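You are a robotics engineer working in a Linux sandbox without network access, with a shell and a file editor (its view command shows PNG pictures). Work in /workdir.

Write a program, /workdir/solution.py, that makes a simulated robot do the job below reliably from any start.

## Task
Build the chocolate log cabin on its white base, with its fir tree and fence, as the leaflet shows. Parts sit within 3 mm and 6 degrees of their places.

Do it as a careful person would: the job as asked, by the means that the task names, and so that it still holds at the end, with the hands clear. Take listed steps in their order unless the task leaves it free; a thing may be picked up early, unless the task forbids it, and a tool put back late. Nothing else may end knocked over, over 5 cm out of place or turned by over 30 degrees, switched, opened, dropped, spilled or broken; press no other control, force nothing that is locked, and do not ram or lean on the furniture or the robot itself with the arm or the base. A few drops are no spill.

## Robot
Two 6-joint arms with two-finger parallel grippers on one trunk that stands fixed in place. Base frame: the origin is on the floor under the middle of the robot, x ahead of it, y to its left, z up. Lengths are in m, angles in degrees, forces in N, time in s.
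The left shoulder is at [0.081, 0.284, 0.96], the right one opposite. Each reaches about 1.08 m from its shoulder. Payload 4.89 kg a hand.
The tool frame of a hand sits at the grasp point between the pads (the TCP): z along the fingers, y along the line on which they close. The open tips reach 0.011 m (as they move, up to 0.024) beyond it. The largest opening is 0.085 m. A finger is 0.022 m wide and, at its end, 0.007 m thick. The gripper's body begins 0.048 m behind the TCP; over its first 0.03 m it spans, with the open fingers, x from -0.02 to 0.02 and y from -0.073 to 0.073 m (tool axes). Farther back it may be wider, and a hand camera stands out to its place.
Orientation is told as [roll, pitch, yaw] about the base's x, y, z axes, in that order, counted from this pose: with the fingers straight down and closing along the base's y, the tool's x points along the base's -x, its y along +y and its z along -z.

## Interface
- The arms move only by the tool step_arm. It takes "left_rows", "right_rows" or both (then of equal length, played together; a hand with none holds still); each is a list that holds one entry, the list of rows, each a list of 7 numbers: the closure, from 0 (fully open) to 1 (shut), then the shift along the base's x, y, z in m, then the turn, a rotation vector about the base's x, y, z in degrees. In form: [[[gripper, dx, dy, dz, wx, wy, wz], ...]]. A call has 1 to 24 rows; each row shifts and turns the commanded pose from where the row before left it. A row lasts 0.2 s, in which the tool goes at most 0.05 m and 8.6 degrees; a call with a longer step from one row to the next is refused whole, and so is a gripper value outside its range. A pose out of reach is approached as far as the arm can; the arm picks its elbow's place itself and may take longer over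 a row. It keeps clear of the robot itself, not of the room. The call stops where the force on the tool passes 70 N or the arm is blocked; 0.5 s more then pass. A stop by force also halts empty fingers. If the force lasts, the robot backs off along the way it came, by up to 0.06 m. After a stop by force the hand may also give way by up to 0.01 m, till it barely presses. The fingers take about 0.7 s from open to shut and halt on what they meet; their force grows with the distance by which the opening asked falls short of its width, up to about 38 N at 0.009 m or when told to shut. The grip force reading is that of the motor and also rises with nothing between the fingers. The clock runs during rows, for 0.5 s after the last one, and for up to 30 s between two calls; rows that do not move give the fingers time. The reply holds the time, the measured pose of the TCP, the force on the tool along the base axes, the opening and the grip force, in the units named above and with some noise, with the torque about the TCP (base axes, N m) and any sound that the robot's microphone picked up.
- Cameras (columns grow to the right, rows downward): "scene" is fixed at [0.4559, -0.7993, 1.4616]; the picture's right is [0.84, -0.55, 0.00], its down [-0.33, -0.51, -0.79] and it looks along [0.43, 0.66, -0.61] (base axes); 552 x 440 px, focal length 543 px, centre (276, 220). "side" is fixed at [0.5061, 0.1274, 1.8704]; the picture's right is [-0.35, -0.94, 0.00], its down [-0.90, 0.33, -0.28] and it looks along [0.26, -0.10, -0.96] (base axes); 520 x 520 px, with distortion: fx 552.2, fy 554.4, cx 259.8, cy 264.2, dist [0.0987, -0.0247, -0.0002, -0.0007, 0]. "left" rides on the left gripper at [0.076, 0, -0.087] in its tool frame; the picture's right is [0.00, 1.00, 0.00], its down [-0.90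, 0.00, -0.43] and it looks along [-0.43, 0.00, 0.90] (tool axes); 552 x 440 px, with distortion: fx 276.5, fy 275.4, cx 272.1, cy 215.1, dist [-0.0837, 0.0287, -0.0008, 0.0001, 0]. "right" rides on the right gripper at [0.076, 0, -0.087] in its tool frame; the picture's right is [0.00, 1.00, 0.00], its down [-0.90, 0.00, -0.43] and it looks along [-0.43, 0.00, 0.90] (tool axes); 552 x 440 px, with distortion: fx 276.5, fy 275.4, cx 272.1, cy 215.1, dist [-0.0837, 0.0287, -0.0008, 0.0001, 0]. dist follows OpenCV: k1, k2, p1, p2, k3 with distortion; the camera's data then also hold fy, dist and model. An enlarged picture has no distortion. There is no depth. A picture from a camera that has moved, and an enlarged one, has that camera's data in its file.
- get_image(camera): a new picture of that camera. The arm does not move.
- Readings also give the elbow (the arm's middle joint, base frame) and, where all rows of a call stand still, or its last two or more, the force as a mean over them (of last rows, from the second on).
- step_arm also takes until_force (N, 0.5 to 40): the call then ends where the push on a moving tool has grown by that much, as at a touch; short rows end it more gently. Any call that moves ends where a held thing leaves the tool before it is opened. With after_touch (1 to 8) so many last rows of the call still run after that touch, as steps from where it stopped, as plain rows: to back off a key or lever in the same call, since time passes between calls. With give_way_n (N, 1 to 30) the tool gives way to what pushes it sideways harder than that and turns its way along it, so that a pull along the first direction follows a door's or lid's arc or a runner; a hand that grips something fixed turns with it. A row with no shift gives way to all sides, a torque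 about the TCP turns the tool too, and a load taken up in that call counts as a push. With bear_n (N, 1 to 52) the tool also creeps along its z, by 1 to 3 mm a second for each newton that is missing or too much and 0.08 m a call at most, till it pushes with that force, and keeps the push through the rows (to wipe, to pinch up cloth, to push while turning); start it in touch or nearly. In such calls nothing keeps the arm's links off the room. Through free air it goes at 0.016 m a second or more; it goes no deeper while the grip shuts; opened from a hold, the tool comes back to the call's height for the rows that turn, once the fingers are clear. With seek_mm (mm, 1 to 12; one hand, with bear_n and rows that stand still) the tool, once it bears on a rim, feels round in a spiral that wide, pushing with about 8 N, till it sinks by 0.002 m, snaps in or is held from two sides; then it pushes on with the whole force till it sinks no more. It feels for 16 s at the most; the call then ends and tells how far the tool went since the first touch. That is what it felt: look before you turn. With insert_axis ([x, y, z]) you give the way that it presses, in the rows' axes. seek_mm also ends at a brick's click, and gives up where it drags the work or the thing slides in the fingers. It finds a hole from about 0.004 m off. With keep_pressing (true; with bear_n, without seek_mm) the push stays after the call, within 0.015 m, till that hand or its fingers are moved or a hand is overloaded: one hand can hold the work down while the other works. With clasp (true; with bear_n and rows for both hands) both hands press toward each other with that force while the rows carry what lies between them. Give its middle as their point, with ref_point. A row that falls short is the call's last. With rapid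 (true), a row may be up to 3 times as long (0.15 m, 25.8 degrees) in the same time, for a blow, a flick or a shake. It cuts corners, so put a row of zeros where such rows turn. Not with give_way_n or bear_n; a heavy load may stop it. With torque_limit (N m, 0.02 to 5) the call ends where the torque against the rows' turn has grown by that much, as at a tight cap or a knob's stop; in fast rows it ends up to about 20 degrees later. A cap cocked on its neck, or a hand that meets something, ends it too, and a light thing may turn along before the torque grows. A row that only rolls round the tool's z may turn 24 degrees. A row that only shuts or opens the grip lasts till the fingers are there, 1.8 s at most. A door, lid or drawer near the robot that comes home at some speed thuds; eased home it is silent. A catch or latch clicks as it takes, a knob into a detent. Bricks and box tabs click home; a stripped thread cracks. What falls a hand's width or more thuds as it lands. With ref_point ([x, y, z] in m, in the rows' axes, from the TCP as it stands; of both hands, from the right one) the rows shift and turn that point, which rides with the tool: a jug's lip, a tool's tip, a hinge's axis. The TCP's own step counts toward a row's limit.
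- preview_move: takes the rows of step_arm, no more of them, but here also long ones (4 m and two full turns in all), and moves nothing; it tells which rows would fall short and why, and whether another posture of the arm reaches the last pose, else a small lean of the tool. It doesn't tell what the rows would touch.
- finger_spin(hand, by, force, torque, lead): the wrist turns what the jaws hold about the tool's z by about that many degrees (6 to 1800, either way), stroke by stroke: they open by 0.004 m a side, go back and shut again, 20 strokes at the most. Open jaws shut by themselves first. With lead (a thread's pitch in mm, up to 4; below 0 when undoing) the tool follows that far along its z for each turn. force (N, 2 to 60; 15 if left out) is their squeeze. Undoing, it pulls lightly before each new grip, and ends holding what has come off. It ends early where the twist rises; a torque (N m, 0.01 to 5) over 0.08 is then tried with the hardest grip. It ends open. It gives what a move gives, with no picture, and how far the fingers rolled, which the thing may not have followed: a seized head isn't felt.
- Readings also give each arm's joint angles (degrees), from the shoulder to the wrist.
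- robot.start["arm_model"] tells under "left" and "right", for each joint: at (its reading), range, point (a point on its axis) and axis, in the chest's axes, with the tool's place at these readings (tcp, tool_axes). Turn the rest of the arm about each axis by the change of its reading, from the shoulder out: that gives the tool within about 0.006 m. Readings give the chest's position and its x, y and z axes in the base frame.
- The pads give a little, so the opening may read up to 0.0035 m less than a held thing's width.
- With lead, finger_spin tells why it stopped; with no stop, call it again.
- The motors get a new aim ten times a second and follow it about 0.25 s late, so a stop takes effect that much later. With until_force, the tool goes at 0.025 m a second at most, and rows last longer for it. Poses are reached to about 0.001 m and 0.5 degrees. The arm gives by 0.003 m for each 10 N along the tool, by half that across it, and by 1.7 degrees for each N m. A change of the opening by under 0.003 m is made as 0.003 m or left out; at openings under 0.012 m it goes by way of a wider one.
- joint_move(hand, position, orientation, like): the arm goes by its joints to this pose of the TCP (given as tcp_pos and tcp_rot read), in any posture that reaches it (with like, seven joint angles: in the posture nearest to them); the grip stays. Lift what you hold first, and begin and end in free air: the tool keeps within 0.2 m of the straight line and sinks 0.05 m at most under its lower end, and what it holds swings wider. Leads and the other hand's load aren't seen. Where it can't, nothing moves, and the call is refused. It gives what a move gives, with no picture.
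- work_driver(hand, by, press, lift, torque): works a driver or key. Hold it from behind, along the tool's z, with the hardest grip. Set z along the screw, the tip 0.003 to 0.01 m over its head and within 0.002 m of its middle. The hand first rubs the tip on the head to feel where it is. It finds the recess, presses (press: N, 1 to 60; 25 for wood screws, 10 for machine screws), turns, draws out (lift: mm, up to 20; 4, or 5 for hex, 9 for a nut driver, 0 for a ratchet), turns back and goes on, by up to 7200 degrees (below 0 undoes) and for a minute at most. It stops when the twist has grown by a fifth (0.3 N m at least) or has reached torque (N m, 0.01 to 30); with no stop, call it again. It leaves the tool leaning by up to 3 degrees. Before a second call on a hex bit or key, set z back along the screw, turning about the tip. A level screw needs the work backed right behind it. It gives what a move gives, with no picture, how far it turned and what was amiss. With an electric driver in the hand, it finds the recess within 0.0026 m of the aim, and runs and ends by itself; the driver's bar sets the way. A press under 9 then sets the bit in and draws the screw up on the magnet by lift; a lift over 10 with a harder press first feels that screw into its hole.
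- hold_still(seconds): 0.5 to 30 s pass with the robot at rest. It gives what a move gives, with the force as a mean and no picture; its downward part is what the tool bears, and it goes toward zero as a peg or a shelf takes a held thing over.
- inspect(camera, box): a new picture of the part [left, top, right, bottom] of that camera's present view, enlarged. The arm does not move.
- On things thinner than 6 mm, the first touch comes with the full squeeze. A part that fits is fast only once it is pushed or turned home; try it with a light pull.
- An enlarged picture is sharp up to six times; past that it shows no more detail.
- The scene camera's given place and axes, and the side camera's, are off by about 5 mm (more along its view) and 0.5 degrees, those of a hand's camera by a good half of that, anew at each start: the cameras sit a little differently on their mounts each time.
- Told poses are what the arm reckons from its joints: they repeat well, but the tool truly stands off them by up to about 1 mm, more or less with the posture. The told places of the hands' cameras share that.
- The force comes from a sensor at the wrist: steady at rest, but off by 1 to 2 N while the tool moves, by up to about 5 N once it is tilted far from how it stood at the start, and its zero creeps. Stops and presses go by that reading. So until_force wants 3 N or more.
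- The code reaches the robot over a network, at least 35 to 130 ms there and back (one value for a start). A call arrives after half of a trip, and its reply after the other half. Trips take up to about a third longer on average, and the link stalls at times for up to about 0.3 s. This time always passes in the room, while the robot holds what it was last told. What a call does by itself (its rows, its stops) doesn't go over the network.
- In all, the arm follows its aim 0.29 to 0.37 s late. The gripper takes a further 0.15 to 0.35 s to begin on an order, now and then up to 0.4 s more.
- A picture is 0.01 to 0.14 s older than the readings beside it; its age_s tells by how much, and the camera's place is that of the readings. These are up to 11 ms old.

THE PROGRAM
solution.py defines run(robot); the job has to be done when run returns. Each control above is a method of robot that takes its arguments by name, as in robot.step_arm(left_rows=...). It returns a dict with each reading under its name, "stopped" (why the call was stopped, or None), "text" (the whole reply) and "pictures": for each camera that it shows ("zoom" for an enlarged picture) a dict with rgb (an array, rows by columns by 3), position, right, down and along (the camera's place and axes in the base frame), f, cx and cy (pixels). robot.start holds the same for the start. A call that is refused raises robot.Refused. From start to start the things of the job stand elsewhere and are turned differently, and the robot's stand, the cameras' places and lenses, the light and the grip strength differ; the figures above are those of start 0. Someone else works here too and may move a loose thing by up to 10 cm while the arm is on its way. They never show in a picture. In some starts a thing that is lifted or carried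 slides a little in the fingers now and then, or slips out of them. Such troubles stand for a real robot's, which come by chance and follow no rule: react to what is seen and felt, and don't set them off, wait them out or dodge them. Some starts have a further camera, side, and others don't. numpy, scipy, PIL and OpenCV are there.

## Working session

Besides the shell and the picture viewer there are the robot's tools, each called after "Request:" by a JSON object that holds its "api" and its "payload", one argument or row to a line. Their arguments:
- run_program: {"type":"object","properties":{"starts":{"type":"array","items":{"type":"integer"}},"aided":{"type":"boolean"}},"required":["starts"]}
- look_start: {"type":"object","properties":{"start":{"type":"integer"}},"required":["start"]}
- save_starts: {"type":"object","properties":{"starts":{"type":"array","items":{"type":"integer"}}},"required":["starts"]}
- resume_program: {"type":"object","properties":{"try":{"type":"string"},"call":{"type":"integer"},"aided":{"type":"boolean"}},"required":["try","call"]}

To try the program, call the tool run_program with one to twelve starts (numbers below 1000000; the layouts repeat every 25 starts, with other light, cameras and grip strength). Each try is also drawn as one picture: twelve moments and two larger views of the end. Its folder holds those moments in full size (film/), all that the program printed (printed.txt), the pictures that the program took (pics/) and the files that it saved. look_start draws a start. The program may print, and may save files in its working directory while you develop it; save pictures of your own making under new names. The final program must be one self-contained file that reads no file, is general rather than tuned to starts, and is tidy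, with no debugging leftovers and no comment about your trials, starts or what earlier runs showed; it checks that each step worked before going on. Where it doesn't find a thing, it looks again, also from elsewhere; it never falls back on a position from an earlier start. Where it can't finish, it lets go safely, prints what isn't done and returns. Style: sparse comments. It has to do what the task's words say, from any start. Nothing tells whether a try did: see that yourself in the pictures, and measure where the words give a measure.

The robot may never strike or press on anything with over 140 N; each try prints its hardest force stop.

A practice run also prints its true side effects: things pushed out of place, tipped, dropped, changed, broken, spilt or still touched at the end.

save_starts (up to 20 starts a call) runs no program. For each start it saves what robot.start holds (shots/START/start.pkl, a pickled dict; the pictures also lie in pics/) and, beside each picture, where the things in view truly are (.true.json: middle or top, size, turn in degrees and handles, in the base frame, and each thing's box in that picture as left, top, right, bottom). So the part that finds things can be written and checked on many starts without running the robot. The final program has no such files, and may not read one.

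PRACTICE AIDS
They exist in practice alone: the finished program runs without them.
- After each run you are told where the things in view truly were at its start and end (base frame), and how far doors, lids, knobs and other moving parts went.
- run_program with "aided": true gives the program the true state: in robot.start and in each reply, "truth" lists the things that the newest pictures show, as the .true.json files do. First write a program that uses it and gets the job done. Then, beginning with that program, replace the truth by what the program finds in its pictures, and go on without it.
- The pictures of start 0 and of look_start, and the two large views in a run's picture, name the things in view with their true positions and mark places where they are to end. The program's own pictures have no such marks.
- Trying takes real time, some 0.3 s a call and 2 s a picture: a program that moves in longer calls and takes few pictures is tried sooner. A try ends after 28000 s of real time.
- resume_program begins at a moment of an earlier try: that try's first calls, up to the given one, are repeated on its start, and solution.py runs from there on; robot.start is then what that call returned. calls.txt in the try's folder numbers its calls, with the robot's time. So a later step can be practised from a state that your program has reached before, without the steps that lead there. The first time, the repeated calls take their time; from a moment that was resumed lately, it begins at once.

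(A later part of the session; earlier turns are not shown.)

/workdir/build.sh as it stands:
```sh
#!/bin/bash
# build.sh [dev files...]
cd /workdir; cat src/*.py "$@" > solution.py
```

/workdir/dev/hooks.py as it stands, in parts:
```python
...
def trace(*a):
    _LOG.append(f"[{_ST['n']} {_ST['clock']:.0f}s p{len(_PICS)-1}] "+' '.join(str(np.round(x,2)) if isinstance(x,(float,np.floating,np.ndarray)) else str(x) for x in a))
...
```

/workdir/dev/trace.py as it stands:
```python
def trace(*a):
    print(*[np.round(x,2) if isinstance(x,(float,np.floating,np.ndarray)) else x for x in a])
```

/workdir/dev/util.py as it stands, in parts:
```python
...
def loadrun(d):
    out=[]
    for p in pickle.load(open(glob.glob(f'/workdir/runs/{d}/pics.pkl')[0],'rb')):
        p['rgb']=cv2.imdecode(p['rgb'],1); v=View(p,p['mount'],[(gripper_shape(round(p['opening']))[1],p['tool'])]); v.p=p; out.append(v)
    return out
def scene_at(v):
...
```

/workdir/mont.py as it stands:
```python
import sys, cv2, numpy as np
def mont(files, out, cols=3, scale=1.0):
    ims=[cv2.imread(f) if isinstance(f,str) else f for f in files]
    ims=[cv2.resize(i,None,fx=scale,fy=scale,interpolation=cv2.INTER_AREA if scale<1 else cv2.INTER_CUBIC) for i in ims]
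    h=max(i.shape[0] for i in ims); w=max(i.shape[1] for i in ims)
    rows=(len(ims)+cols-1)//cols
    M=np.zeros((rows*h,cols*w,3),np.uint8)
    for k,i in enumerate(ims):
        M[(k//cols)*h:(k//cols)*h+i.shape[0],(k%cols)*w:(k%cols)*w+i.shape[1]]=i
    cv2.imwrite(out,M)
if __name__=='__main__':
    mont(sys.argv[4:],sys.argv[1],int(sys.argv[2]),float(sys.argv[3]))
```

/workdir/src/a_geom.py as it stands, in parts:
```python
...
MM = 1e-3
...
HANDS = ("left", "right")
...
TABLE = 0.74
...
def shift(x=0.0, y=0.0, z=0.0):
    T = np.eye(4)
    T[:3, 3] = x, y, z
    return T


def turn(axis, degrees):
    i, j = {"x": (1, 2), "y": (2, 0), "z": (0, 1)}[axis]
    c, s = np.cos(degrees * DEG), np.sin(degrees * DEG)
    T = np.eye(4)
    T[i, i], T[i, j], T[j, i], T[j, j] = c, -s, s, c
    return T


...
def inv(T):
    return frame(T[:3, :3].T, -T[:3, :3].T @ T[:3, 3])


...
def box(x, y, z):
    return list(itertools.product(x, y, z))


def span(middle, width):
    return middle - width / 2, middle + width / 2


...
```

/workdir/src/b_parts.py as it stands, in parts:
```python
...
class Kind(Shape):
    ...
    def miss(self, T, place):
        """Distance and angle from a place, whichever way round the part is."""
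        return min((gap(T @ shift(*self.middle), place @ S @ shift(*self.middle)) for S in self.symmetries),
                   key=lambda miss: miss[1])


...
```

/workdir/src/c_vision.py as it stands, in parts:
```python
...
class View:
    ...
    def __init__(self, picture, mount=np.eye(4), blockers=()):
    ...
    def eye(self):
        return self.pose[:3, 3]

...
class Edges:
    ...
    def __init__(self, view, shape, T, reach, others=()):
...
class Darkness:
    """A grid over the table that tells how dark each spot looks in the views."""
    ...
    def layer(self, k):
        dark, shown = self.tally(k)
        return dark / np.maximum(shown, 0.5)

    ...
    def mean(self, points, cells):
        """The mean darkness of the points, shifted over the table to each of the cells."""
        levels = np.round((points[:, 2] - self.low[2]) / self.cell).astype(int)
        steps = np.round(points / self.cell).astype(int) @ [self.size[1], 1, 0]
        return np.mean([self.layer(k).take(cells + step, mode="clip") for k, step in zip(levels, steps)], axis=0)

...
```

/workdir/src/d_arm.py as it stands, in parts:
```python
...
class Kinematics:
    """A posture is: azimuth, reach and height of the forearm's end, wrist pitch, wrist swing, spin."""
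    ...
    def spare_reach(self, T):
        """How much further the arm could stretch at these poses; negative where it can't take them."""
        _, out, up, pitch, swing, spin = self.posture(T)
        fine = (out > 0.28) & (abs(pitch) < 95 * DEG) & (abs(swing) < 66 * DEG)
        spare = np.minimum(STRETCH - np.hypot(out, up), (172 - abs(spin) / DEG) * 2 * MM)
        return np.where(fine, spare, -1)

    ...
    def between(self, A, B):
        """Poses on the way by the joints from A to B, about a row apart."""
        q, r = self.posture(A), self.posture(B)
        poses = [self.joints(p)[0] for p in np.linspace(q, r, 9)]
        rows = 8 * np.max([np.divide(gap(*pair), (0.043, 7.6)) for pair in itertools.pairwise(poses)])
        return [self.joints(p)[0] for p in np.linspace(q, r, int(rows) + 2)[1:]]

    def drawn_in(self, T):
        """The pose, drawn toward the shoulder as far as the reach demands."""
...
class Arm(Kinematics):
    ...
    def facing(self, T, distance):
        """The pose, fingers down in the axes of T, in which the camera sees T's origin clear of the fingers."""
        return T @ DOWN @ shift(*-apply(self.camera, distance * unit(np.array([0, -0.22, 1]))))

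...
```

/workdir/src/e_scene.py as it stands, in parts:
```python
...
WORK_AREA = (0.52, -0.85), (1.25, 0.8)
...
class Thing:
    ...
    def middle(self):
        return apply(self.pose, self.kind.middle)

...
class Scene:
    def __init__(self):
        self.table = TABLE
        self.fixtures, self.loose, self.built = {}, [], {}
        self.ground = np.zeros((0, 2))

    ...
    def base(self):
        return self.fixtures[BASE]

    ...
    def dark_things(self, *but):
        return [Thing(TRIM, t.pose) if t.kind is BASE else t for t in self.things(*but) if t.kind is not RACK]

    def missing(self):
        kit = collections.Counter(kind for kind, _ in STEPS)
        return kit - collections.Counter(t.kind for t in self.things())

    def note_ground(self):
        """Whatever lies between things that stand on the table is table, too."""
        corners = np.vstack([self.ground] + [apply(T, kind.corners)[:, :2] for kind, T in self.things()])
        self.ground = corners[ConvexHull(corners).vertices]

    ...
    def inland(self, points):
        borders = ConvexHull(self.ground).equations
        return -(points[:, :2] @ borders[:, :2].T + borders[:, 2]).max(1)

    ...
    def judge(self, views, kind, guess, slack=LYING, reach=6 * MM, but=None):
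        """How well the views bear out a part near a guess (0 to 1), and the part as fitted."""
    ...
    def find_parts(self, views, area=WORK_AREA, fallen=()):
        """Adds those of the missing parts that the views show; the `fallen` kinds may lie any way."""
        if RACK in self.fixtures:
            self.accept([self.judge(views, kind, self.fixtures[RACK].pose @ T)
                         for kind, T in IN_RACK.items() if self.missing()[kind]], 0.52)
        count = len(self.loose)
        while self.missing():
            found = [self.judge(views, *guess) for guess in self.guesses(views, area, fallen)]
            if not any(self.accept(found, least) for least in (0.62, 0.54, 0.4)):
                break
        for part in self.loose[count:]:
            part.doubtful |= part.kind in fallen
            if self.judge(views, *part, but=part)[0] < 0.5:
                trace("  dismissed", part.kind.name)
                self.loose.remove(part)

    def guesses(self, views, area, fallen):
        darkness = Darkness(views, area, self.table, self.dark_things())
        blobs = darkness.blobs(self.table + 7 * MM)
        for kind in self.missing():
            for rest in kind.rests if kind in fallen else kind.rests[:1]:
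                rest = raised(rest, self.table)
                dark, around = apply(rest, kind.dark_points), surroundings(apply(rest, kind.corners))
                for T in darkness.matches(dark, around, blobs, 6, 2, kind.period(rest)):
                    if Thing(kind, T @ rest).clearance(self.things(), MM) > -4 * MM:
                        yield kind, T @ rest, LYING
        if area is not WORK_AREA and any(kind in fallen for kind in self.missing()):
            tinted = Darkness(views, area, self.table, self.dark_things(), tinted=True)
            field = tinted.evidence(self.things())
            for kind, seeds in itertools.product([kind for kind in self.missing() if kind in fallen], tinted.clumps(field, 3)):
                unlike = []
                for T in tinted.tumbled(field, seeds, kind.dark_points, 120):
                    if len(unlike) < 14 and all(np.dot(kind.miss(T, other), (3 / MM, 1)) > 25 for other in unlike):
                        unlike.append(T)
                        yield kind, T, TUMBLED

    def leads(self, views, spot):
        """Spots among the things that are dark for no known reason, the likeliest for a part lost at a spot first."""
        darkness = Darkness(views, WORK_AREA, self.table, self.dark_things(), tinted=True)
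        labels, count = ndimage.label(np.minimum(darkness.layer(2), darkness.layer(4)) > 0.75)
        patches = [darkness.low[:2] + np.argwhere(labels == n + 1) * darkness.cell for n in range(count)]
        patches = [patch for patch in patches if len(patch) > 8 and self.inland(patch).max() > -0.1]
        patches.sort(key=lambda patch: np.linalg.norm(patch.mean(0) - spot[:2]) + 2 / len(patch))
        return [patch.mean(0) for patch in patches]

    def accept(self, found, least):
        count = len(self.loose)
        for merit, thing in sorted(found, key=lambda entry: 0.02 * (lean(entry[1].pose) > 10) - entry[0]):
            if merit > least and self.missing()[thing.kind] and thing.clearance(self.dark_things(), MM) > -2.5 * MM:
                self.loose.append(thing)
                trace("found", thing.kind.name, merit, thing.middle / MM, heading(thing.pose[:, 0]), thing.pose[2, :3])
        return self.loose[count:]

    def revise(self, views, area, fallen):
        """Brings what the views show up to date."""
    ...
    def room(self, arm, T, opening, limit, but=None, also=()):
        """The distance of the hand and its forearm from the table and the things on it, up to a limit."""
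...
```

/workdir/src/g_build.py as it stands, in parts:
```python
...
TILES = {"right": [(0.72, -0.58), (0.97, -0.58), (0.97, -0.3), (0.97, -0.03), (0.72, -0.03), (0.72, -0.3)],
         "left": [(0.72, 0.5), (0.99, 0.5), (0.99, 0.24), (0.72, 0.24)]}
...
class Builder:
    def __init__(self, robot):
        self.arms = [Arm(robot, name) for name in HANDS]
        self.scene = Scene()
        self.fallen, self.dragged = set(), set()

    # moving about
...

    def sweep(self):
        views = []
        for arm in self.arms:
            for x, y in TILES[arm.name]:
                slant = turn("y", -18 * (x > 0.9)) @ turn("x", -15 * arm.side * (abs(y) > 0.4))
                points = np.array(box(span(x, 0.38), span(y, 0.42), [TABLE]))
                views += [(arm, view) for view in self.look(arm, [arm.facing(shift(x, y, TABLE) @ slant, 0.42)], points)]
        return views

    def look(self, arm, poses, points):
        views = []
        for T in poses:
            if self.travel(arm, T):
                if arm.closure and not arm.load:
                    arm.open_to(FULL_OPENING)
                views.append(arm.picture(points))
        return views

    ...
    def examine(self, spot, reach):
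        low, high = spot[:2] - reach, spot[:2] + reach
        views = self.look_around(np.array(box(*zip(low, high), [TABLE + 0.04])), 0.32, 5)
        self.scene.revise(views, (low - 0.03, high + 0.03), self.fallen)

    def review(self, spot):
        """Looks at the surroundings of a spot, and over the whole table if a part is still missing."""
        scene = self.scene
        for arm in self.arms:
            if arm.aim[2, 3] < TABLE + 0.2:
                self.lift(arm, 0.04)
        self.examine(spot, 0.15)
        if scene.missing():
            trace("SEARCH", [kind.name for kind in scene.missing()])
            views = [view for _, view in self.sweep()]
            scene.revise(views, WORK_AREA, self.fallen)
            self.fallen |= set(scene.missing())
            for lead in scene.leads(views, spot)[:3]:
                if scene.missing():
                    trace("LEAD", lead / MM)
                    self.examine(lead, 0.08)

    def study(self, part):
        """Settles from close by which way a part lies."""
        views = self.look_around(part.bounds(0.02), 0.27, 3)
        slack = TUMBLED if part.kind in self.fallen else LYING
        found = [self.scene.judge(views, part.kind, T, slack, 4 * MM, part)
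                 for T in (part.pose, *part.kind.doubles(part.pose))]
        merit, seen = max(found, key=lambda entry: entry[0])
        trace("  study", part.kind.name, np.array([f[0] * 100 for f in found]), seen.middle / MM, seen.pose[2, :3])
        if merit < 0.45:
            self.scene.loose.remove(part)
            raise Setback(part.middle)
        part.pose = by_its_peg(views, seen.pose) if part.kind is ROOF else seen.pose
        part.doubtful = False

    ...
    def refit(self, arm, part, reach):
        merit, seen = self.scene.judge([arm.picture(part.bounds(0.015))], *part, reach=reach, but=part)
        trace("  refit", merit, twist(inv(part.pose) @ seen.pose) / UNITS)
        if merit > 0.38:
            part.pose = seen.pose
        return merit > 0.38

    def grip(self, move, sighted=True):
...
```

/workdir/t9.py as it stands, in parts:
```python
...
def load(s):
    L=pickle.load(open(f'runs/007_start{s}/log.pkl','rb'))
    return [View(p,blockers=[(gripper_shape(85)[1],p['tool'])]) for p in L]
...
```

View /workdir/tmp/a.png

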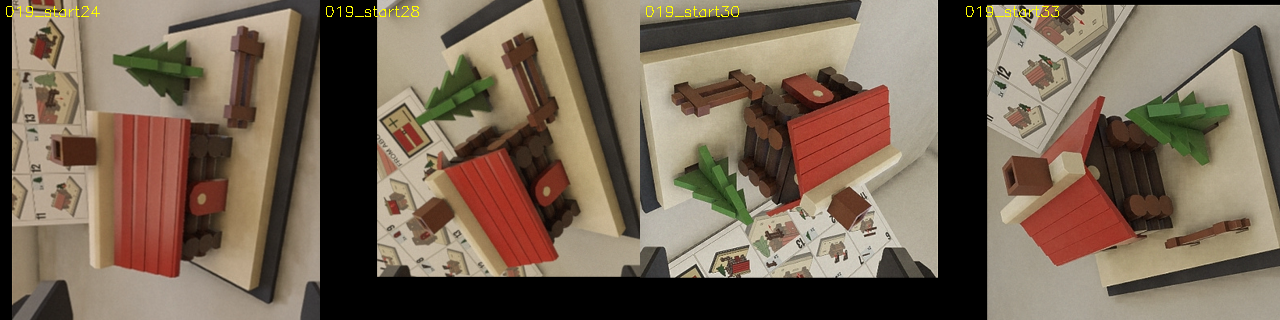

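```bash
cd /workdir && head -50 runs/019_start24/trace.txt | cut -c1-170 | grep -v "^ \[" | head -40; cat dev/util.py; cat sh.py
```

```text
[22 23s p9] fixture 0.35 3909 [746.94   0.99 739.19  -0.1    1.01 -83.87] 9
[22 23s p9] fixture 0.36 485 [1066.15  -20.92  740.13   -0.24   -0.02   12.04] 36
[41 57s p18] base scores [0.55 0.7  0.58 0.69 0.56 0.7  0.59]
[41 57s p18] finger score 0.59
[41 57s p18] finger score 0.23
[41 57s p18] calibration right [ 2.81  4.07  1.01 -0.32  0.03 -0.09 -2.71  6.5   1.62  0.   -0.02 -0.03] 
[61 92s p27] base scores [0.6  0.67 0.57 0.68 0.57 0.71 0.6 ]
[61 92s p27] finger score 0.59
[61 92s p27] finger score 0.3
[61 92s p27] calibration left [ 3.77  1.62  2.31  0.03 -0.07 -0.24  0.09  0.56  0.49  0.01 -0.   -0.07] 
[61 92s p27] fixture 0.44 477 [1074.31  -16.83  740.88    0.14    0.06   12.89] 36
[61 92s p27] fixture 0.36 1933 [ 835.27 -263.3   737.92    0.43   -0.72  -87.52] 36
[61 92s p27] found door 0.7 [ 834.91 -262.88  772.37] -86.12 [-0. -0.  1.]
[61 92s p27] found lower tree half 0.68 [ 887.66 -270.99  783.18] -86.95 [-0.  0.  1.]
[61 92s p27] found fence 0.65 [ 839.28 -358.86  764.35] -87.66 [-0. -0.  1.]
[61 92s p27] found upper tree half 0.64 [ 892.18 -366.86  782.89] -86.99 [-0.  0.  1.]
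[61 92s p27] found roof 0.74 [ 722.01 -281.    772.41] 81.47 [-0.  0.  1.]
[61 92s p27] found chimney 0.71 [ 986.14 -169.74  754.23] 7.2 [-0.  0.  1.]
[61 92s p27] found long log 0.67 [641.53 234.68 750.22] 83.62 [-0. -0.  1.]
[61 92s p27] found long log 0.65 [761.97 253.1  750.1 ] 101.19 [0. 0. 1.]
[61 92s p27] found long log 0.65 [803.76 547.3  749.81] 10.28 [-0.  0.  1.]
[61 92s p27] found long log 0.63 [693.41 257.43 749.87] 79.46 [-0. -0.  1.]
[61 92s p27] found short log 0.63 [729.07 397.75 748.59] 78.37 [-0. -0.  1.]
[61 92s p27] found short log 0.61 [831.97 342.   750.25] 64.95 [0. 0. 1.]
[61 92s p27] found long log 0.6 [981.9  122.84 747.77] 106.21 [0. 0. 1.]
[61 92s p27] found short log 0.6 [921.44 438.96 750.15] 171.53 [ 0. -0.  1.]
[61 92s p27] found long log 0.58 [905.01   1.38 746.86] 95.6 [-0. -0.  1.]
[61 92s p27] found gable 0.56 [893.54 305.43 764.26] 83.98 [-0.   -0.01  1.  ]
[61 92s p27] found short log 0.53 [775.75 397.33 749.07] 90.52 [-0. -0.  1.]
[61 92s p27] found gable 0.4 [1030.75  399.11  763.63] 19.98 [0. 0. 1.]
[61 92s p27]   dismissed gable
[61 92s p27] MOVE long log left 9.71 0 0.0 [761.97 253.1  750.1 ] to [734.39  34.51 780.  ] [-0. -0.  1.] 0.02 17.8
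[64 127s p28]   refit 0.67 [-0.49 -0.04 -0.66 -0.2  -0.19  0.05]
[65 130s p28]   down [-0.1  -0.03 -0.69 -0.11  0.11  0.04] [ 0.3 -0.1  0.7]
import pickle,sys,glob
sys.path.insert(0,'/workdir')
for _f in sorted(glob.glob('/workdir/src/*.py')): exec(compile(open(_f).read(),_f,'exec'))
from mont import mont
exec(open("/workdir/dev/trace.py").read())
np.set_printoptions(precision=2,suppress=True,linewidth=200)
def overlay(view,things,k=1,others=()):
    im=cv2.resize(view.rgb[...,::-1].copy(),None,fx=k,fy=k,interpolation=cv2.INTER_CUBIC)
    for shape,T in things:
        e=Edges(view,shape,T,1e-3,others)
        if not e.count: continue
        t=e.match(T,.25e-3)[1]
        for p,w in zip(e.pixels,t):
            cv2.circle(im,tuple((((p+.5)*k-.5)*8).round().astype(int)),8,(0,255,0) if w>.25 else (255,0,255),-1,cv2.LINE_AA,3)
    return im
def ortho(view,T,xr,yr,res=8,grid=5,gain=1):
    "plane z=0 of T; x right, y up; mm"
    xs=np.arange(xr[0],xr[1],1/res); ys=np.arange(yr[1],yr[0],-1/res)
    X,Y=np.meshgrid(xs,ys); P=apply(T,np.stack([X,Y,0*X],-1)*MM); uv=view.project(P).astype(np.float32)
    im=cv2.remap(view.rgb[...,::-1].copy(),uv[...,0],uv[...,1],cv2.INTER_CUBIC)
    im=(255*(im/255.)**(1/gain)).astype(np.uint8)
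    if grid:
        for x in range(int(np.ceil(xr[0]/grid))*grid,int(xr[1]),grid):
            for y in range(int(np.ceil(yr[0]/grid))*grid,int(yr[1]),grid):
                cv2.drawMarker(im,(round((x-xr[0])*res),round((yr[1]-y)*res)),(255,255,0),cv2.MARKER_CROSS,7 if x%(2*grid)==0 and y%(2*grid)==0 else 2)
            if x%(2*grid)==0: cv2.putText(im,str(x),(round((x-xr[0])*res)-10,12),0,.4,(255,0,0))
        for y in range(int(np.ceil(yr[0]/grid/2))*grid*2,int(yr[1]),2*grid): cv2.putText(im,str(y),(0,round((yr[1]-y)*res)+4),0,.4,(255,0,0))
    return im
from scipy.spatial import cKDTree
def parfit(build,par,views,poses,fixed=(),reaches=(3,3,2,2,1.2,1.2,.8,.6,.6,.6),slack=(20,20,20,20,20,20),psig=2.,shared=False,verbose=True):
    par=dict(par); names=[k for k in par if k not in fixed]; poses=list(poses); g0=list(poses); p0=dict(par)
    prior=np.diag(1/(np.array(slack)*np.repeat([MM,DEG],3))**2)
    for reach in reaches:
        S=build(**par); D=[]
        for k in names:
            S2=build(**{**par,k:par[k]+.01}); d,i=cKDTree(S2.points).query(S.points)
            D.append(np.where(d[:,None]<5e-5,(S2.points[i]-S.points)/.01,0))
        D=np.array(D); tree=cKDTree(S.points); n=len(names); N=n+6*(1 if shared else len(views))
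        H=np.zeros((N,N)); b=np.zeros(N); H[:n,:n]=np.eye(n)/psig**2; b[:n]=[-(par[k]-p0[k])/psig**2 for k in names]; sc=[]
        for vi,(v,T) in enumerate(zip(views,poses)):
            o=n+(0 if shared else 6*vi)
            if not shared or vi==0: H[o:o+6,o:o+6]+=prior; b[o:o+6]-=prior@twist(inv(g0[vi])@T)
            e=Edges(v,S,T,reach*MM)
            if not e.count: continue
            miss,tr,sg=e.match(T,reach*MM*.4); Jp=e.jacobian(T); idx=tree.query(e.points)[1]
            J=np.zeros((e.count,N)); J[:,o:o+6]=Jp; J[:,:n]=(D[:,idx]*Jp[None,:,:3]).sum(2).T
            W=J.T*(tr/sg**2); H+=W@J; b+=W@miss; sc.append(tr.mean())
        x=np.linalg.solve(H,b)
        for i,k in enumerate(names): par[k]+=x[i]
        for vi in range(len(views)):
            o=n+(0 if shared else 6*vi); poses[vi]=poses[vi]@motion(x[o:o+6])
    sd=np.sqrt(np.diag(np.linalg.inv(H)))
    if verbose: print(', '.join(f'{k}={par[k]:.2f}({sd[i]:.2f})' for i,k in enumerate(names)),'score',np.round(sc,2))
    return par,poses
def octagon(w=18,f=7.46,h=None,cut=None):
    h=h or w
    return mirrored([(f/2,h/2),(w/2,h/2-(w-f)/2),(w/2,-h/2+(w-f)/2),(f/2,-h/2)])
def logsolids(L,c,nw,nd,w=18,f=7.46,ch=0):
    a=w/2; k=f/2; z=a-nd
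    y=a-(z-k) if z>k else a
    core=mirrored([(y,z),(a,min(k,z)),(a,-min(k,z)),(y,-z)])
    o=octagon(w,f)
    return [bar(core,span(0,L)),bar(o,(-L/2,-c-nw/2)),bar(o,(-c+nw/2,c-nw/2)),bar(o,(c+nw/2,L/2))]
def placed(solids,T):
    return [apply(T,np.array(s)*MM)/MM for s in solids]
SIX=np.repeat([MM,DEG],3)
def base0():
    s=[box(span(0,260),span(0,180),(0,8)),box(span(0,232),span(0,152),(1,24))]
    for x in (-77,13): s+=placed(logsolids(102.4,32,20.8,5),shift(x*MM,16*MM,30*MM)@turn('z',90))
    return Shape(s,rim(span(-32,31.6),span(-31,9.6),24)+rim(span(76,31.6),span(34,9.6),24)+rim(span(42,11.6),span(-52,9.6),24)+rim(span(90,11.6),span(-52,9.6),24))
def handeye(views,fits,B,verbose=True):
    obs=[]
    for v,f in zip(views,fits):
        C=np.linalg.inv(f.info)+np.diag((np.array([.3,.3,.3,.05,.05,.05])*SIX)**2)
        obs.append((v.told,inv(v.pose)@f.pose,np.linalg.cholesky(np.linalg.inv(C)).T))
    def res(x,raw=False):
        X=motion(x[:6]*SIX); Bx=B@motion(x[6:]*SIX)
        if raw: return np.array([twist(inv(Bx)@t@X@o)/SIX for t,o,W in obs])
        return np.concatenate([W@twist(inv(Bx)@t@X@o) for t,o,W in obs]+[x[:6]/[3,3,3,.4,.4,.4],x[6:]/[30,30,1,.05,.05,10]])
    r=least_squares(res,np.zeros(12)); x=r.x
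    if verbose: print('mount',x[:6],'base',x[6:],'sd',np.sqrt(np.diag(np.linalg.inv(r.jac.T@r.jac)))); print(res(x,True))
    return motion(x[:6]*SIX),B@motion(x[6:]*SIX)
def toolof(p,h):
    q,R=p['left' if h=='left' else 'right_pose']; return frame(R,q)
def other(h): return 'left' if h=='right' else 'right'
KINDS={k.name:k for k,_ in leaflet_steps()}; KINDS.update(base=BASE,rack=RACK,leaflet=LEAFLET)
def loadrun(d):
    out=[]
    for p in pickle.load(open(glob.glob(f'/workdir/runs/{d}/pics.pkl')[0],'rb')):
        p['rgb']=cv2.imdecode(p['rgb'],1); v=View(p,p['mount'],[(gripper_shape(round(p['opening']))[1],p['tool'])]); v.p=p; out.append(v)
    return out
def scene_at(v):
    S=Scene(); S.table=v.p['table']
    for n,T,b in v.p['things']:
        if n not in KINDS: continue
        t=Thing(KINDS[n],T)
        if isinstance(t.kind,Kind):
            if b: B=[T for n,T,b in v.p['things'] if n=='base'][0]; S.built[min(range(18),key=lambda i:gap(B@STEPS[i][1],T)[0]+(STEPS[i][0] is not t.kind))]=t
            else: S.loose.append(t)
        else: S.fixtures[t.kind]=t
    return S
def bgr(v): return v.rgb[...,::-1].copy()
from dev.util import *
# sh.py RUN i j k ... : pictures with the believed things drawn in
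ims=[]
for a in sys.argv[1:]:
    if '_' in a: V=loadrun(a); continue
    raw=a.endswith('r'); dk=a.endswith('d'); v=V[int(a.rstrip('rd'))]; S=scene_at(v); th=[t for t in S.things() if t.kind is not LEAFLET]
    if v.p['load']: th.append(Thing(KINDS[v.p['load'][0]],v.p['tool']@v.p['load'][1]))
    im=bgr(v) if not dk else cv2.cvtColor((v.darkness(True)*v.free()*255).astype(np.uint8),8)
    if not raw and not dk:
        for t in th:
            e=Edges(v,*t,1e-3,[o for o in th if o is not t])
            if e.count:
                for p,w in zip(e.pixels,e.match(t.pose,.25e-3)[1]): cv2.circle(im,tuple((p*8).round().astype(int)),8,(0,255,0) if w>.25 else (255,0,255),-1,cv2.LINE_AA,3)
    cv2.putText(im,a,(4,20),0,.7,(0,255,255),2); ims.append(cv2.resize(im,(552,440)))
mont(ims,'tmp/a.png',min(3,len(ims)),1)
```

```bash
cd /workdir && OMP_NUM_THREADS=1 python sh.py 019_start24 1r 2r 1d
```

```text
(no output)
```

View /workdir/tmp/a.png

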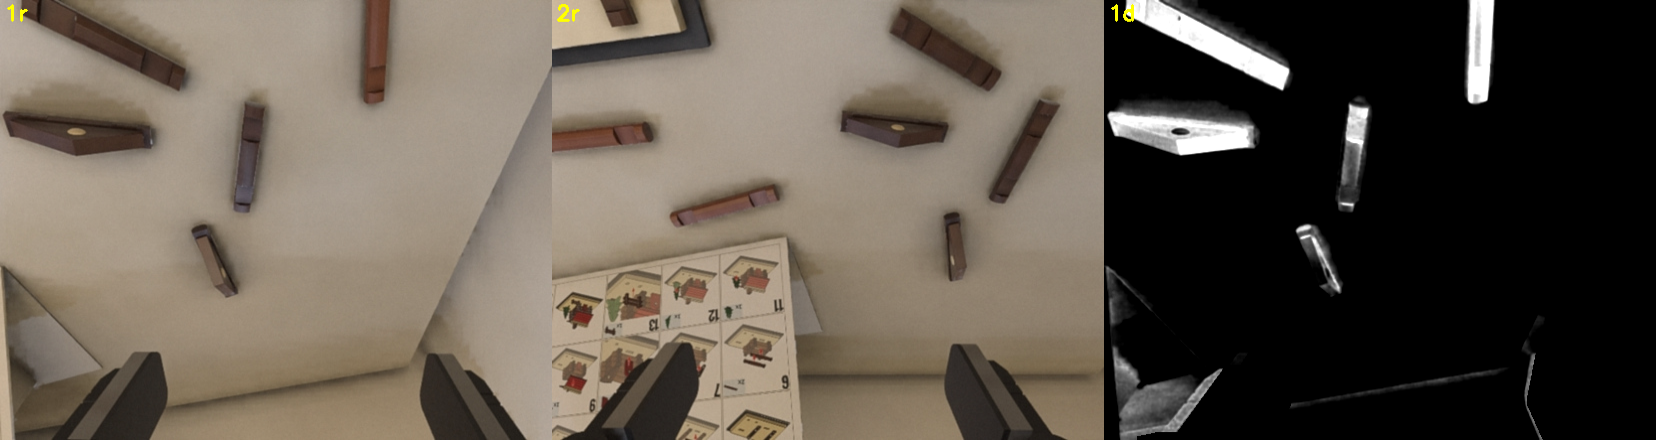

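```bash
cd /workdir && grep -c dismissed runs/01[4-9]*/trace.txt | grep -v ":0"; echo; grep -h "  refit" runs/01[4-9]*/trace.txt | awk '{print $5}' | sort -n | head -30 | tr '\n' ' '; echo; grep -h " found " runs/01[4-9]*/trace.txt | sed 's/.*found [a-z ]*//' | awk '{print $1}' | sort -n | head -40 | tr '\n' ' '; cat dev/ed.py; cat ev.sh; cat t39.py
```

```text
runs/014_start17/trace.txt:1
runs/015_start10/trace.txt:1
runs/015_start6/trace.txt:1
runs/017_start17/trace.txt:2
runs/019_start24/trace.txt:1

-0.2 -0.1 0.01 0.01 0.01 0.02 0.14 0.19 0.21 0.24 0.28 0.31 0.32 0.32 0.32 0.32 0.33 0.33 0.33 0.34 0.34 0.35 0.36 0.37 0.38 0.39 0.39 0.39 0.41 0.41 
0.4 0.41 0.43 0.43 0.44 0.46 0.5 0.5 0.53 0.53 0.54 0.55 0.55 0.55 0.55 0.55 0.55 0.55 0.55 0.55 0.56 0.56 0.56 0.56 0.56 0.57 0.57 0.57 0.57 0.58 0.58 0.58 0.58 0.58 0.58 0.58 0.58 0.58 0.59 0.59 import glob
def sub(a,b):
    fs=[f for f in glob.glob('/workdir/src/*.py') if a in open(f).read()]
    assert len(fs)==1 and open(fs[0]).read().count(a)==1,(fs,a)
    s=open(fs[0]).read(); open(fs[0],'w').write(s.replace(a,b))
def between(a,z,b):
    "replace from a up to (not including) z"
    fs=[f for f in glob.glob('/workdir/src/*.py') if a in open(f).read()]
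    assert len(fs)==1 and open(fs[0]).read().count(a)==1,(fs,a)
    s=open(fs[0]).read(); i=s.index(a); j=s.index(z,i+1) if z else len(s); open(fs[0],'w').write(s[:i]+b+s[j:])
#!/bin/bash
for r in "$@"; do echo == $r; grep -E "SETBACK|SLIP|NOT ARR|SEARCH|LEAD|DRAG|DRAW|LIFT|LAY|HANDOVER|gone|Error|DROP" runs/$r/trace.txt | sed -E 's/  +/ /g; s/\[ /[/g; s/ \]/]/g' | cut -c1-130 | head -${N:-14}; done
from dev.util import *
import time,re
# every review after a slip: what is found now, against the truth
import builtins
def trace(*a): pass
import dev.util; dev.util.trace=trace
for r in sys.argv[1:]:
    V=loadrun(r); lines=open(f'runs/{r}/trace.txt').read().split('\n')
    for l in lines:
        if 'SLIPPED' not in l: continue
        i=int(re.search(r' p(\d+)\]',l)[1]); spot=np.array(l.split('[')[2].split(']')[0].split(),float)[:2]*MM
        if i+5>=len(V): continue
        views=V[i+1:i+6]; S=scene_at(views[-1]); miss=set(S.missing()); n=len(S.loose); t=time.time()
        S.find_parts(views,(spot-.18,spot+.18),miss)
        out=[]
        for p in S.loose[n:]:
            c=apply(p.pose,p.kind.corners); m=(c.min(0)+c.max(0))/2
            tr=[x for v in views for x in (v.p['truth'] or []) if 'centre' in x]
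            e=min(np.linalg.norm(x['centre']-m) for x in tr) if tr else -1
            out.append(f"{p.kind.name} {S.judge(views,*p,but=p)[0]:.2f} {(m/MM).round()} up{p.pose[2,:3]} err{e/MM:.0f}")
        print(r,i,[k.name for k in miss],out,f'{time.time()-t:.0f}s',flush=True)
```

```bash
cd /workdir && for f in runs/01[4-9]*/trace.txt; do awk -v f=$f '{ if (p!="") {print f, p, " => ", $4; p=""} if ($4=="refit" && $5<0.45) p=prev" | "$0; prev=$4 }' $f; done | sed 's/runs\///; s/\/trace.txt//; s/  */ /g' | cut -c1-150 | grep -v "down |"
```

```text
014_start2 MOVE | [584 1068s p162] refit 0.33 [-0.81 0.21 -0.13 0.08 -0.21 0.05] => SETBACK
014_start2 MOVE | [600 1108s p168] refit 0.32 [ 2.17 -0.08 -1.34 0.11 -0.04 0.23] => SETBACK
014_start2 MOVE | [616 1148s p174] refit 0.32 [-0.54 0.15 -0.3 0.15 -0.13 -0.11] => SETBACK
014_start2 MOVE | [632 1188s p180] refit 0.32 [ 2.28 0.34 -0.64 0.12 0.02 0.04] => SETBACK
014_start2 MOVE | [648 1228s p186] refit 0.35 [-0.77 0.33 -0.04 0.17 -0.17 -0.13] => SETBACK
014_start2 MOVE | [664 1267s p192] refit 0.33 [-1. 0.49 -0.21 0.16 -0.19 -0.05] => SETBACK
014_start2 MOVE | [680 1307s p198] refit 0.33 [-0.48 0.24 -0.18 0.13 -0.19 -0.08] => SETBACK
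014_start2 MOVE | [696 1349s p204] refit 0.34 [ 1.36 0.45 0. 0.06 -0.18 -0.04] => SETBACK
014_start2 MOVE | [712 1390s p210] refit 0.32 [-0.74 0.41 -0.34 0.18 -0.1 -0.19] => SETBACK
014_start2 MOVE | [728 1427s p216] refit 0.31 [-0.72 0.16 -0.18 0.18 -0.1 -0.17] => SETBACK
015_start11 MOVE | [604 1070s p179] refit 0.14 [-4.28 -2.85 0.01 0.11 -0.01 4.92] => SETBACK
015_start3 MOVE | [651 1158s p195] refit 0.19 [ 0.03 -1.49 -0. 0.06 0.01 -1.46] => SETBACK
018_start1 MOVE | [250 398s p79] refit -0.2 [-0.75 1.04 -0.02 0.01 0. -0.57] => SETBACK
019_start33 MOVE | [65 129s p28] refit 0.01 [-0.3 1.26 0.02 -0. 0. -1.25] => SETBACK
```

```bash
cd /workdir && cp -r src tmp/src_019 && cat > tmp/e10.py <<'EOF'
import sys; sys.path.insert(0,'/workdir')
from dev.ed import *
sub('''        self.fixtures, self.loose, self.built = {}, [], {}
''','''        self.fixtures, self.loose, self.built, self.hunches = {}, [], {}, []
''')
between('''        count = len(self.loose)
        while self.missing():''','''    def guesses(''','''        count, found = len(self.loose), []
        while self.missing():
            found = [self.judge(views, *guess) for guess in self.guesses(views, area, fallen)]
            if not any(self.accept(found, least) for least in (0.62, 0.54, 0.4)):
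                break
        self.hunches = [part for merit, part in sorted(found, key=lambda entry: -entry[0]) if merit > 0.3]
        for part in self.loose[count:]:
            part.doubtful |= part.kind in fallen
            if self.judge(views, *part, but=part)[0] < 0.5:
                trace("  dismissed", part.kind.name)
                self.loose.remove(part)
                self.hunches.insert(0, part)

''')
between('''    def leads(self''','''    def accept(''','''    def leads(self, views, spot):
        """Spots among the things that are dark for no known reason, the likeliest for a part lost at a spot first."""
        leads = [part.middle[:2] for part in self.hunches[:2]]
        for tinted, least in (True, 0.75), (False, 0.5):
            darkness = Darkness(views, WORK_AREA, self.table, self.dark_things(), tinted)
            labels, count = ndimage.label(np.minimum(darkness.layer(2), darkness.layer(4)) > least)
            patches = [darkness.low[:2] + np.argwhere(labels == n + 1) * darkness.cell for n in range(count)]
            patches = [patch for patch in patches if len(patch) > 8 and self.inland(patch).max() > -0.15]
            patches.sort(key=lambda patch: np.linalg.norm(patch.mean(0) - spot[:2]) + 4 / len(patch))
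            leads += [patch.mean(0) for patch in patches]
        return leads

''')
between('''    def sweep(self):''','''    def look(self''','''    def sweep(self):
        """Views of the whole table, each time from another side."""
        views, aside = [], next(self.asides)
        for arm in self.arms:
            for x, y in TILES[arm.name]:
                slant = turn("y", -18 * (x > 0.9)) @ turn("x", (aside - 15 * (abs(y) > 0.4)) * arm.side)
                points = np.array(box(span(x, 0.38), span(y, 0.42), [TABLE]))
                pose = arm.drawn_in(arm.facing(shift(x, y, TABLE) @ slant, 0.42))
                views += [(arm, view) for view in self.look(arm, [pose], points)]
        return views

''')
sub('''        self.fallen, self.dragged = set(), set()
''','''        self.fallen, self.dragged, self.searched = set(), set(), []
        self.asides = itertools.cycle((0, -12, 12))
''')
between('''        self.examine(spot, 0.15)
        if scene.missing():''','''    def study(''','''        self.examine(spot, 0.15)
        if scene.missing():
            trace("SEARCH", [kind.name for kind in scene.missing()])
            views = [view for _, view in self.sweep()]
            scene.revise(views, WORK_AREA, self.fallen)
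            self.fallen |= set(scene.missing())
            fresh = (lead for lead in scene.leads(views, spot)
                     if scene.missing() and all(np.linalg.norm(lead - old) > 0.04 for old in self.searched))
            for lead in itertools.islice(fresh, 4):
                trace("LEAD", lead / MM)
                self.searched.append(lead)
                self.examine(lead, 0.08)
        if not scene.missing():
            self.searched = []

''')
sub('''        if merit > 0.38:
            part.pose = seen.pose
        return merit > 0.38
''','''        if merit > 0.38:
            part.pose = seen.pose
        return merit > 0.28 and part.kind.miss(seen.pose, part.pose)[0] < 2 * MM
''')
EOF
python tmp/e10.py && cat > t50.py <<'EOF'
from dev.util import *
import dev.util
V=loadrun('019_start24'); S=scene_at(V[28]); views=V[:10]
for v in views: v.pose=v.told@[w for w in V[28:] if w.p['cam']==v.p['cam']][0].p['mount']
S.find_parts(views); print([(p.kind.name,p.middle) for p in S.hunches]); S.note_ground()
print(np.array(S.leads(views,S.base.middle))*1000)
# reach of sweeps
for name,side in (('left',-1),('right',1)):
    A=Arm.__new__(Arm); Kinematics.__init__(A,[0.081,-side*0.284,0.96],side); v=[w for w in V if w.p['cam']==name][0]
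    A.mount=np.eye(4); A.told_mount=inv(v.p['tool'])@v.told
    for aside in 0,-12,12:
        out=[]
        for x,y in TILES[name]:
            slant = turn("y", -18 * (x > 0.9)) @ turn("x", (aside - 15 * (abs(y) > 0.4)) * side)
            T=A.facing(shift(x, y, TABLE) @ slant, 0.42); out.append((round(float(A.spare_reach(T))*1000),round(S.room(A,T,85,.1)*1000),round(Scene().room(A,T,85,.1)*1000)))
        print(name,aside,out)
EOF
OMP_NUM_THREADS=1 python t50.py
```

```text
found gable 0.4 [1031.2   399.27  763.6 ] 19.96 [0. 0. 1.]
  dismissed gable
[('gable', array([1.03, 0.4 , 0.76])), ('gable', array([1.03, 0.4 , 0.76]))]
[[1031.2   399.27]
 [1031.2   399.27]
 [ 722.5    28.81]
 [ 595.69  261.44]
 [ 734.5  -215.94]
 [ 544.8   247.3 ]
 [ 627.88  236.88]
 [ 812.96 -316.25]
 [ 675.43  242.57]
 [ 800.62  -63.31]
 [ 878.    313.81]
 [1033.5   400.5 ]
 [ 759.2   402.7 ]
 [ 711.18 -343.82]
 [ 710.33  381.67]]
left 0 [(215, 100, -15), (144, 100, -23), (144, 100, 73), (202, 100, 75)]
left -12 [(238, 100, 73), (148, 100, 69), (130, 100, 100), (192, 100, 100)]
left 12 [(182, 100, -107), (123, 100, -118), (142, 100, -25), (202, 100, -18)]
right 0 [(204, 57, -78), (151, 47, -88), (163, 100, 23), (122, 100, 100), (161, 100, 100), (204, 100, 28)]
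right -12 [(241, 100, 9), (167, 100, 2), (158, 100, 100), (78, 75, 75), (117, 47, 47), (204, 100, 100)]
right 12 [(159, -35, -170), (118, -47, -182), (151, 63, -72), (152, 100, 100), (198, 100, 100), (193, 70, -65)]
```

```bash
cd /workdir && ls shots | tr '\n' ' '; cat > t51.py <<'EOF'
from dev.util import *
class R: pass
for st in (0,24,7):
  r=R(); r.start=pickle.load(open(f'shots/{st}/start.pkl','rb'))
  for name in HANDS:
    A=Arm(r,name); side=A.side; print(st,name,A.shoulder,A.leeway)
    for aside,ahead in (0,0),(-12,12),(-6,-15):
        out=[]
        for x,y in TILES[name]:
            slant = turn("y", -18 * (x > 0.9)-ahead) @ turn("x", (aside - 15 * (abs(y) > 0.4)) * side)
            T=A.facing(shift(x, y, TABLE) @ slant, 0.42); out.append((round(float(A.spare_reach(T))*1000),round(Scene().room(A,T,85,.1)*1000),round((T[2,3]-TABLE)*1000)))
        print(' ',aside,out)
EOF
OMP_NUM_THREADS=1 python t51.py; grep -c "NOT ARR" runs/01[7-9]*/trace.txt | grep -v ":0"
```

```text
0 1 10 11 12 13 14 15 16 17 18 19 2 20 21 22 23 24 3 4 5 6 7 8 9 0 left [0.06 0.42 0.96] 0.6298
  0 [(194, 93, 313), (125, 90, 292), (106, 100, 302), (164, 100, 324)]
  -12 [(299, 100, 279), (211, 100, 241), (181, 100, 265), (239, 100, 306)]
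  -6 [(64, 100, 297), (-22, 100, 301), (-56, 100, 321), (17, 100, 316)]
0 right [ 0.06 -0.42  0.96] 0.6302
  0 [(200, 29, 311), (147, 24, 290), (135, 100, 300), (52, 100, 300), (91, 100, 322), (177, 100, 322)]
  -12 [(320, 100, 276), (244, 100, 239), (220, 100, 263), (89, 100, 263), (123, 100, 304), (264, 100, 304)]
  -6 [(76, 71, 295), (5, 70, 299), (-24, 100, 318), (-111, 100, 318), (-59, 100, 314), (32, 100, 314)]
24 left [0.06 0.42 0.96] 0.6301
  0 [(194, 93, 313), (125, 91, 292), (106, 100, 302), (164, 100, 324)]
  -12 [(300, 100, 279), (211, 100, 241), (181, 100, 265), (239, 100, 306)]
  -6 [(64, 100, 297), (-22, 100, 301), (-56, 100, 320), (17, 100, 316)]
24 right [ 0.06 -0.42  0.96] 0.6299
  0 [(199, 28, 311), (146, 23, 290), (135, 100, 300), (52, 100, 300), (90, 100, 322), (177, 100, 322)]
  -12 [(320, 100, 277), (244, 100, 239), (220, 100, 264), (89, 100, 264), (123, 100, 304), (264, 100, 304)]
  -6 [(75, 70, 295), (5, 69, 299), (-24, 100, 319), (-111, 100, 319), (-59, 100, 314), (32, 100, 314)]
7 left [0.06 0.42 0.96] 0.63
  0 [(195, 93, 313), (125, 91, 292), (106, 100, 302), (165, 100, 324)]
  -12 [(300, 100, 279), (211, 100, 241), (182, 100, 265), (240, 100, 306)]
  -6 [(64, 100, 297), (-22, 100, 301), (-55, 100, 321), (17, 100, 316)]
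7 right [ 0.06 -0.42  0.96] 0.63
  0 [(200, 29, 311), (147, 24, 290), (136, 100, 300), (52, 100, 300), (91, 100, 322), (177, 100, 322)]
  -12 [(321, 100, 277), (245, 100, 239), (221, 100, 263), (90, 100, 263), (124, 100, 304), (265, 100, 304)]
  -6 [(76, 71, 295), (6, 70, 299), (-23, 100, 319), (-110, 100, 319), (-59, 100, 314), (33, 100, 314)]
```

```bash
cd /workdir && cat > tmp/e11.py <<'EOF'
import sys; sys.path.insert(0,'/workdir')
from dev.ed import *
between('''    def sweep(self):''','''    def look(self''','''    def sweep(self):
        """Views of the whole table, each time at another slant."""
        views, extra = [], next(self.slants)
        for arm in self.arms:
            for x, y in TILES[arm.name]:
                slant = turn("y", -extra - 18 * (x > 0.9)) @ turn("x", (-extra - 15 * (abs(y) > 0.4)) * arm.side)
                pose, points = arm.facing(shift(x, y, TABLE) @ slant, 0.42), box(span(x, 0.38), span(y, 0.42), [TABLE])
                views += [(arm, view) for view in self.look(arm, [pose], np.array(points))]
        return views

''')
sub('self.asides = itertools.cycle((0, -12, 12))','self.slants = itertools.cycle((0, 12, 6))')
EOF
python tmp/e11.py; ./build.sh dev/hooks.py; grep -h -B1 -A0 "SLIPPED" runs/01[4-9]*/trace.txt | grep SLIPPED | wc -l; for f in runs/01[4-9]*/trace.txt; do awk -v f=$f '$4=="MOVE"{m=$5" "$6} $4=="SLIPPED"{print f, m, $5,$6,$7,$8}' $f; done | sed 's/runs\///; s/\/trace.txt//' | head -70
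```

```text
43
014_start0 gable left [746.21 96.8 897.87] 4.8
014_start0 gable left [748.94 -41.21 836.94] 38.7
014_start0 gable left [748.95 81.9 853.34] 38.4
014_start1 long log [818.34 -87.22 809.98] 10.0
014_start1 long log [758.22 121.36 813.53] 10.4
014_start1 roof right [740.86 -99.12 851.89] 19.2
014_start17 door right [ 931.9 -386. 806.34]
014_start2 gable left [905.54 401.89 881.98] 5.2
015_start10 long log [745.44 175.14 785.5 ]
015_start10 door right [781.42 -67.01 937.83] 0.0
015_start10 roof right [ 786.2 -153.5 917.89]
015_start10 upper tree [ 907.83 -326.12 906.26]
015_start11 long log [ 719.97 -137.99 849.72]
015_start11 door right [ 832.89 -251.19 904.71]
015_start11 roof right [ 749.7 -250.42 917.47]
015_start11 upper tree [ 892.18 -349.52 988.79]
015_start11 fence right [ 873.31 -337.49 890.65]
015_start3 long log [719.66 199.97 869.47] 0.0
015_start3 door right [832.45 -53.76 937.78] 0.0
015_start3 roof right [ 813.97 -170.47 916.71]
015_start3 upper tree [ 907.63 -313.65 907.11]
015_start3 fence right [ 826.77 -216.74 889.3
015_start6 long log [669.61 74.14 784.9 ]
015_start6 gable left [949.48 280.09 926.07] 0.0
015_start6 door right [793.35 -42.89 938.76] 0.0
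017_start12 roof right [ 771.27 -384.53 915.69]
017_start12 roof right [ 772.54 -382.77 796.26]
017_start16 long log [993.28 40.36 773.4 ]
017_start17 short log [944.99 300.57 775.09] 0.0
017_start17 gable left [1035.13 291.36 901.62] 0.0
017_start17 chimney right [ 826.26 -268.55 901.69]
017_start21 long log [ 952.01 -196.68 891.79]
017_start21 door right [ 809.58 -406.36 858.08]
017_start21 door right [ 809.33 -405.79 911.39]
018_start0 long log [839.12 151.82 852.74] 0.0
018_start17 long log [815.49 27.78 833.35] 0.0
018_start17 long log [ 775.11 -119.38 851.71]
018_start17 fence right [ 891.03 -481.66 790.54]
018_start2 short log [657.36 378.54 833.71] 0.0
018_start2 upper tree [ 927.96 -351.9 908.44]
018_start22 gable left [916.64 15.64 881.31] 0.0
018_start6 long log [973.25 106.01 772.68] 0.0
018_start6 gable left [947.05 250.79 926.53] 0.0
```

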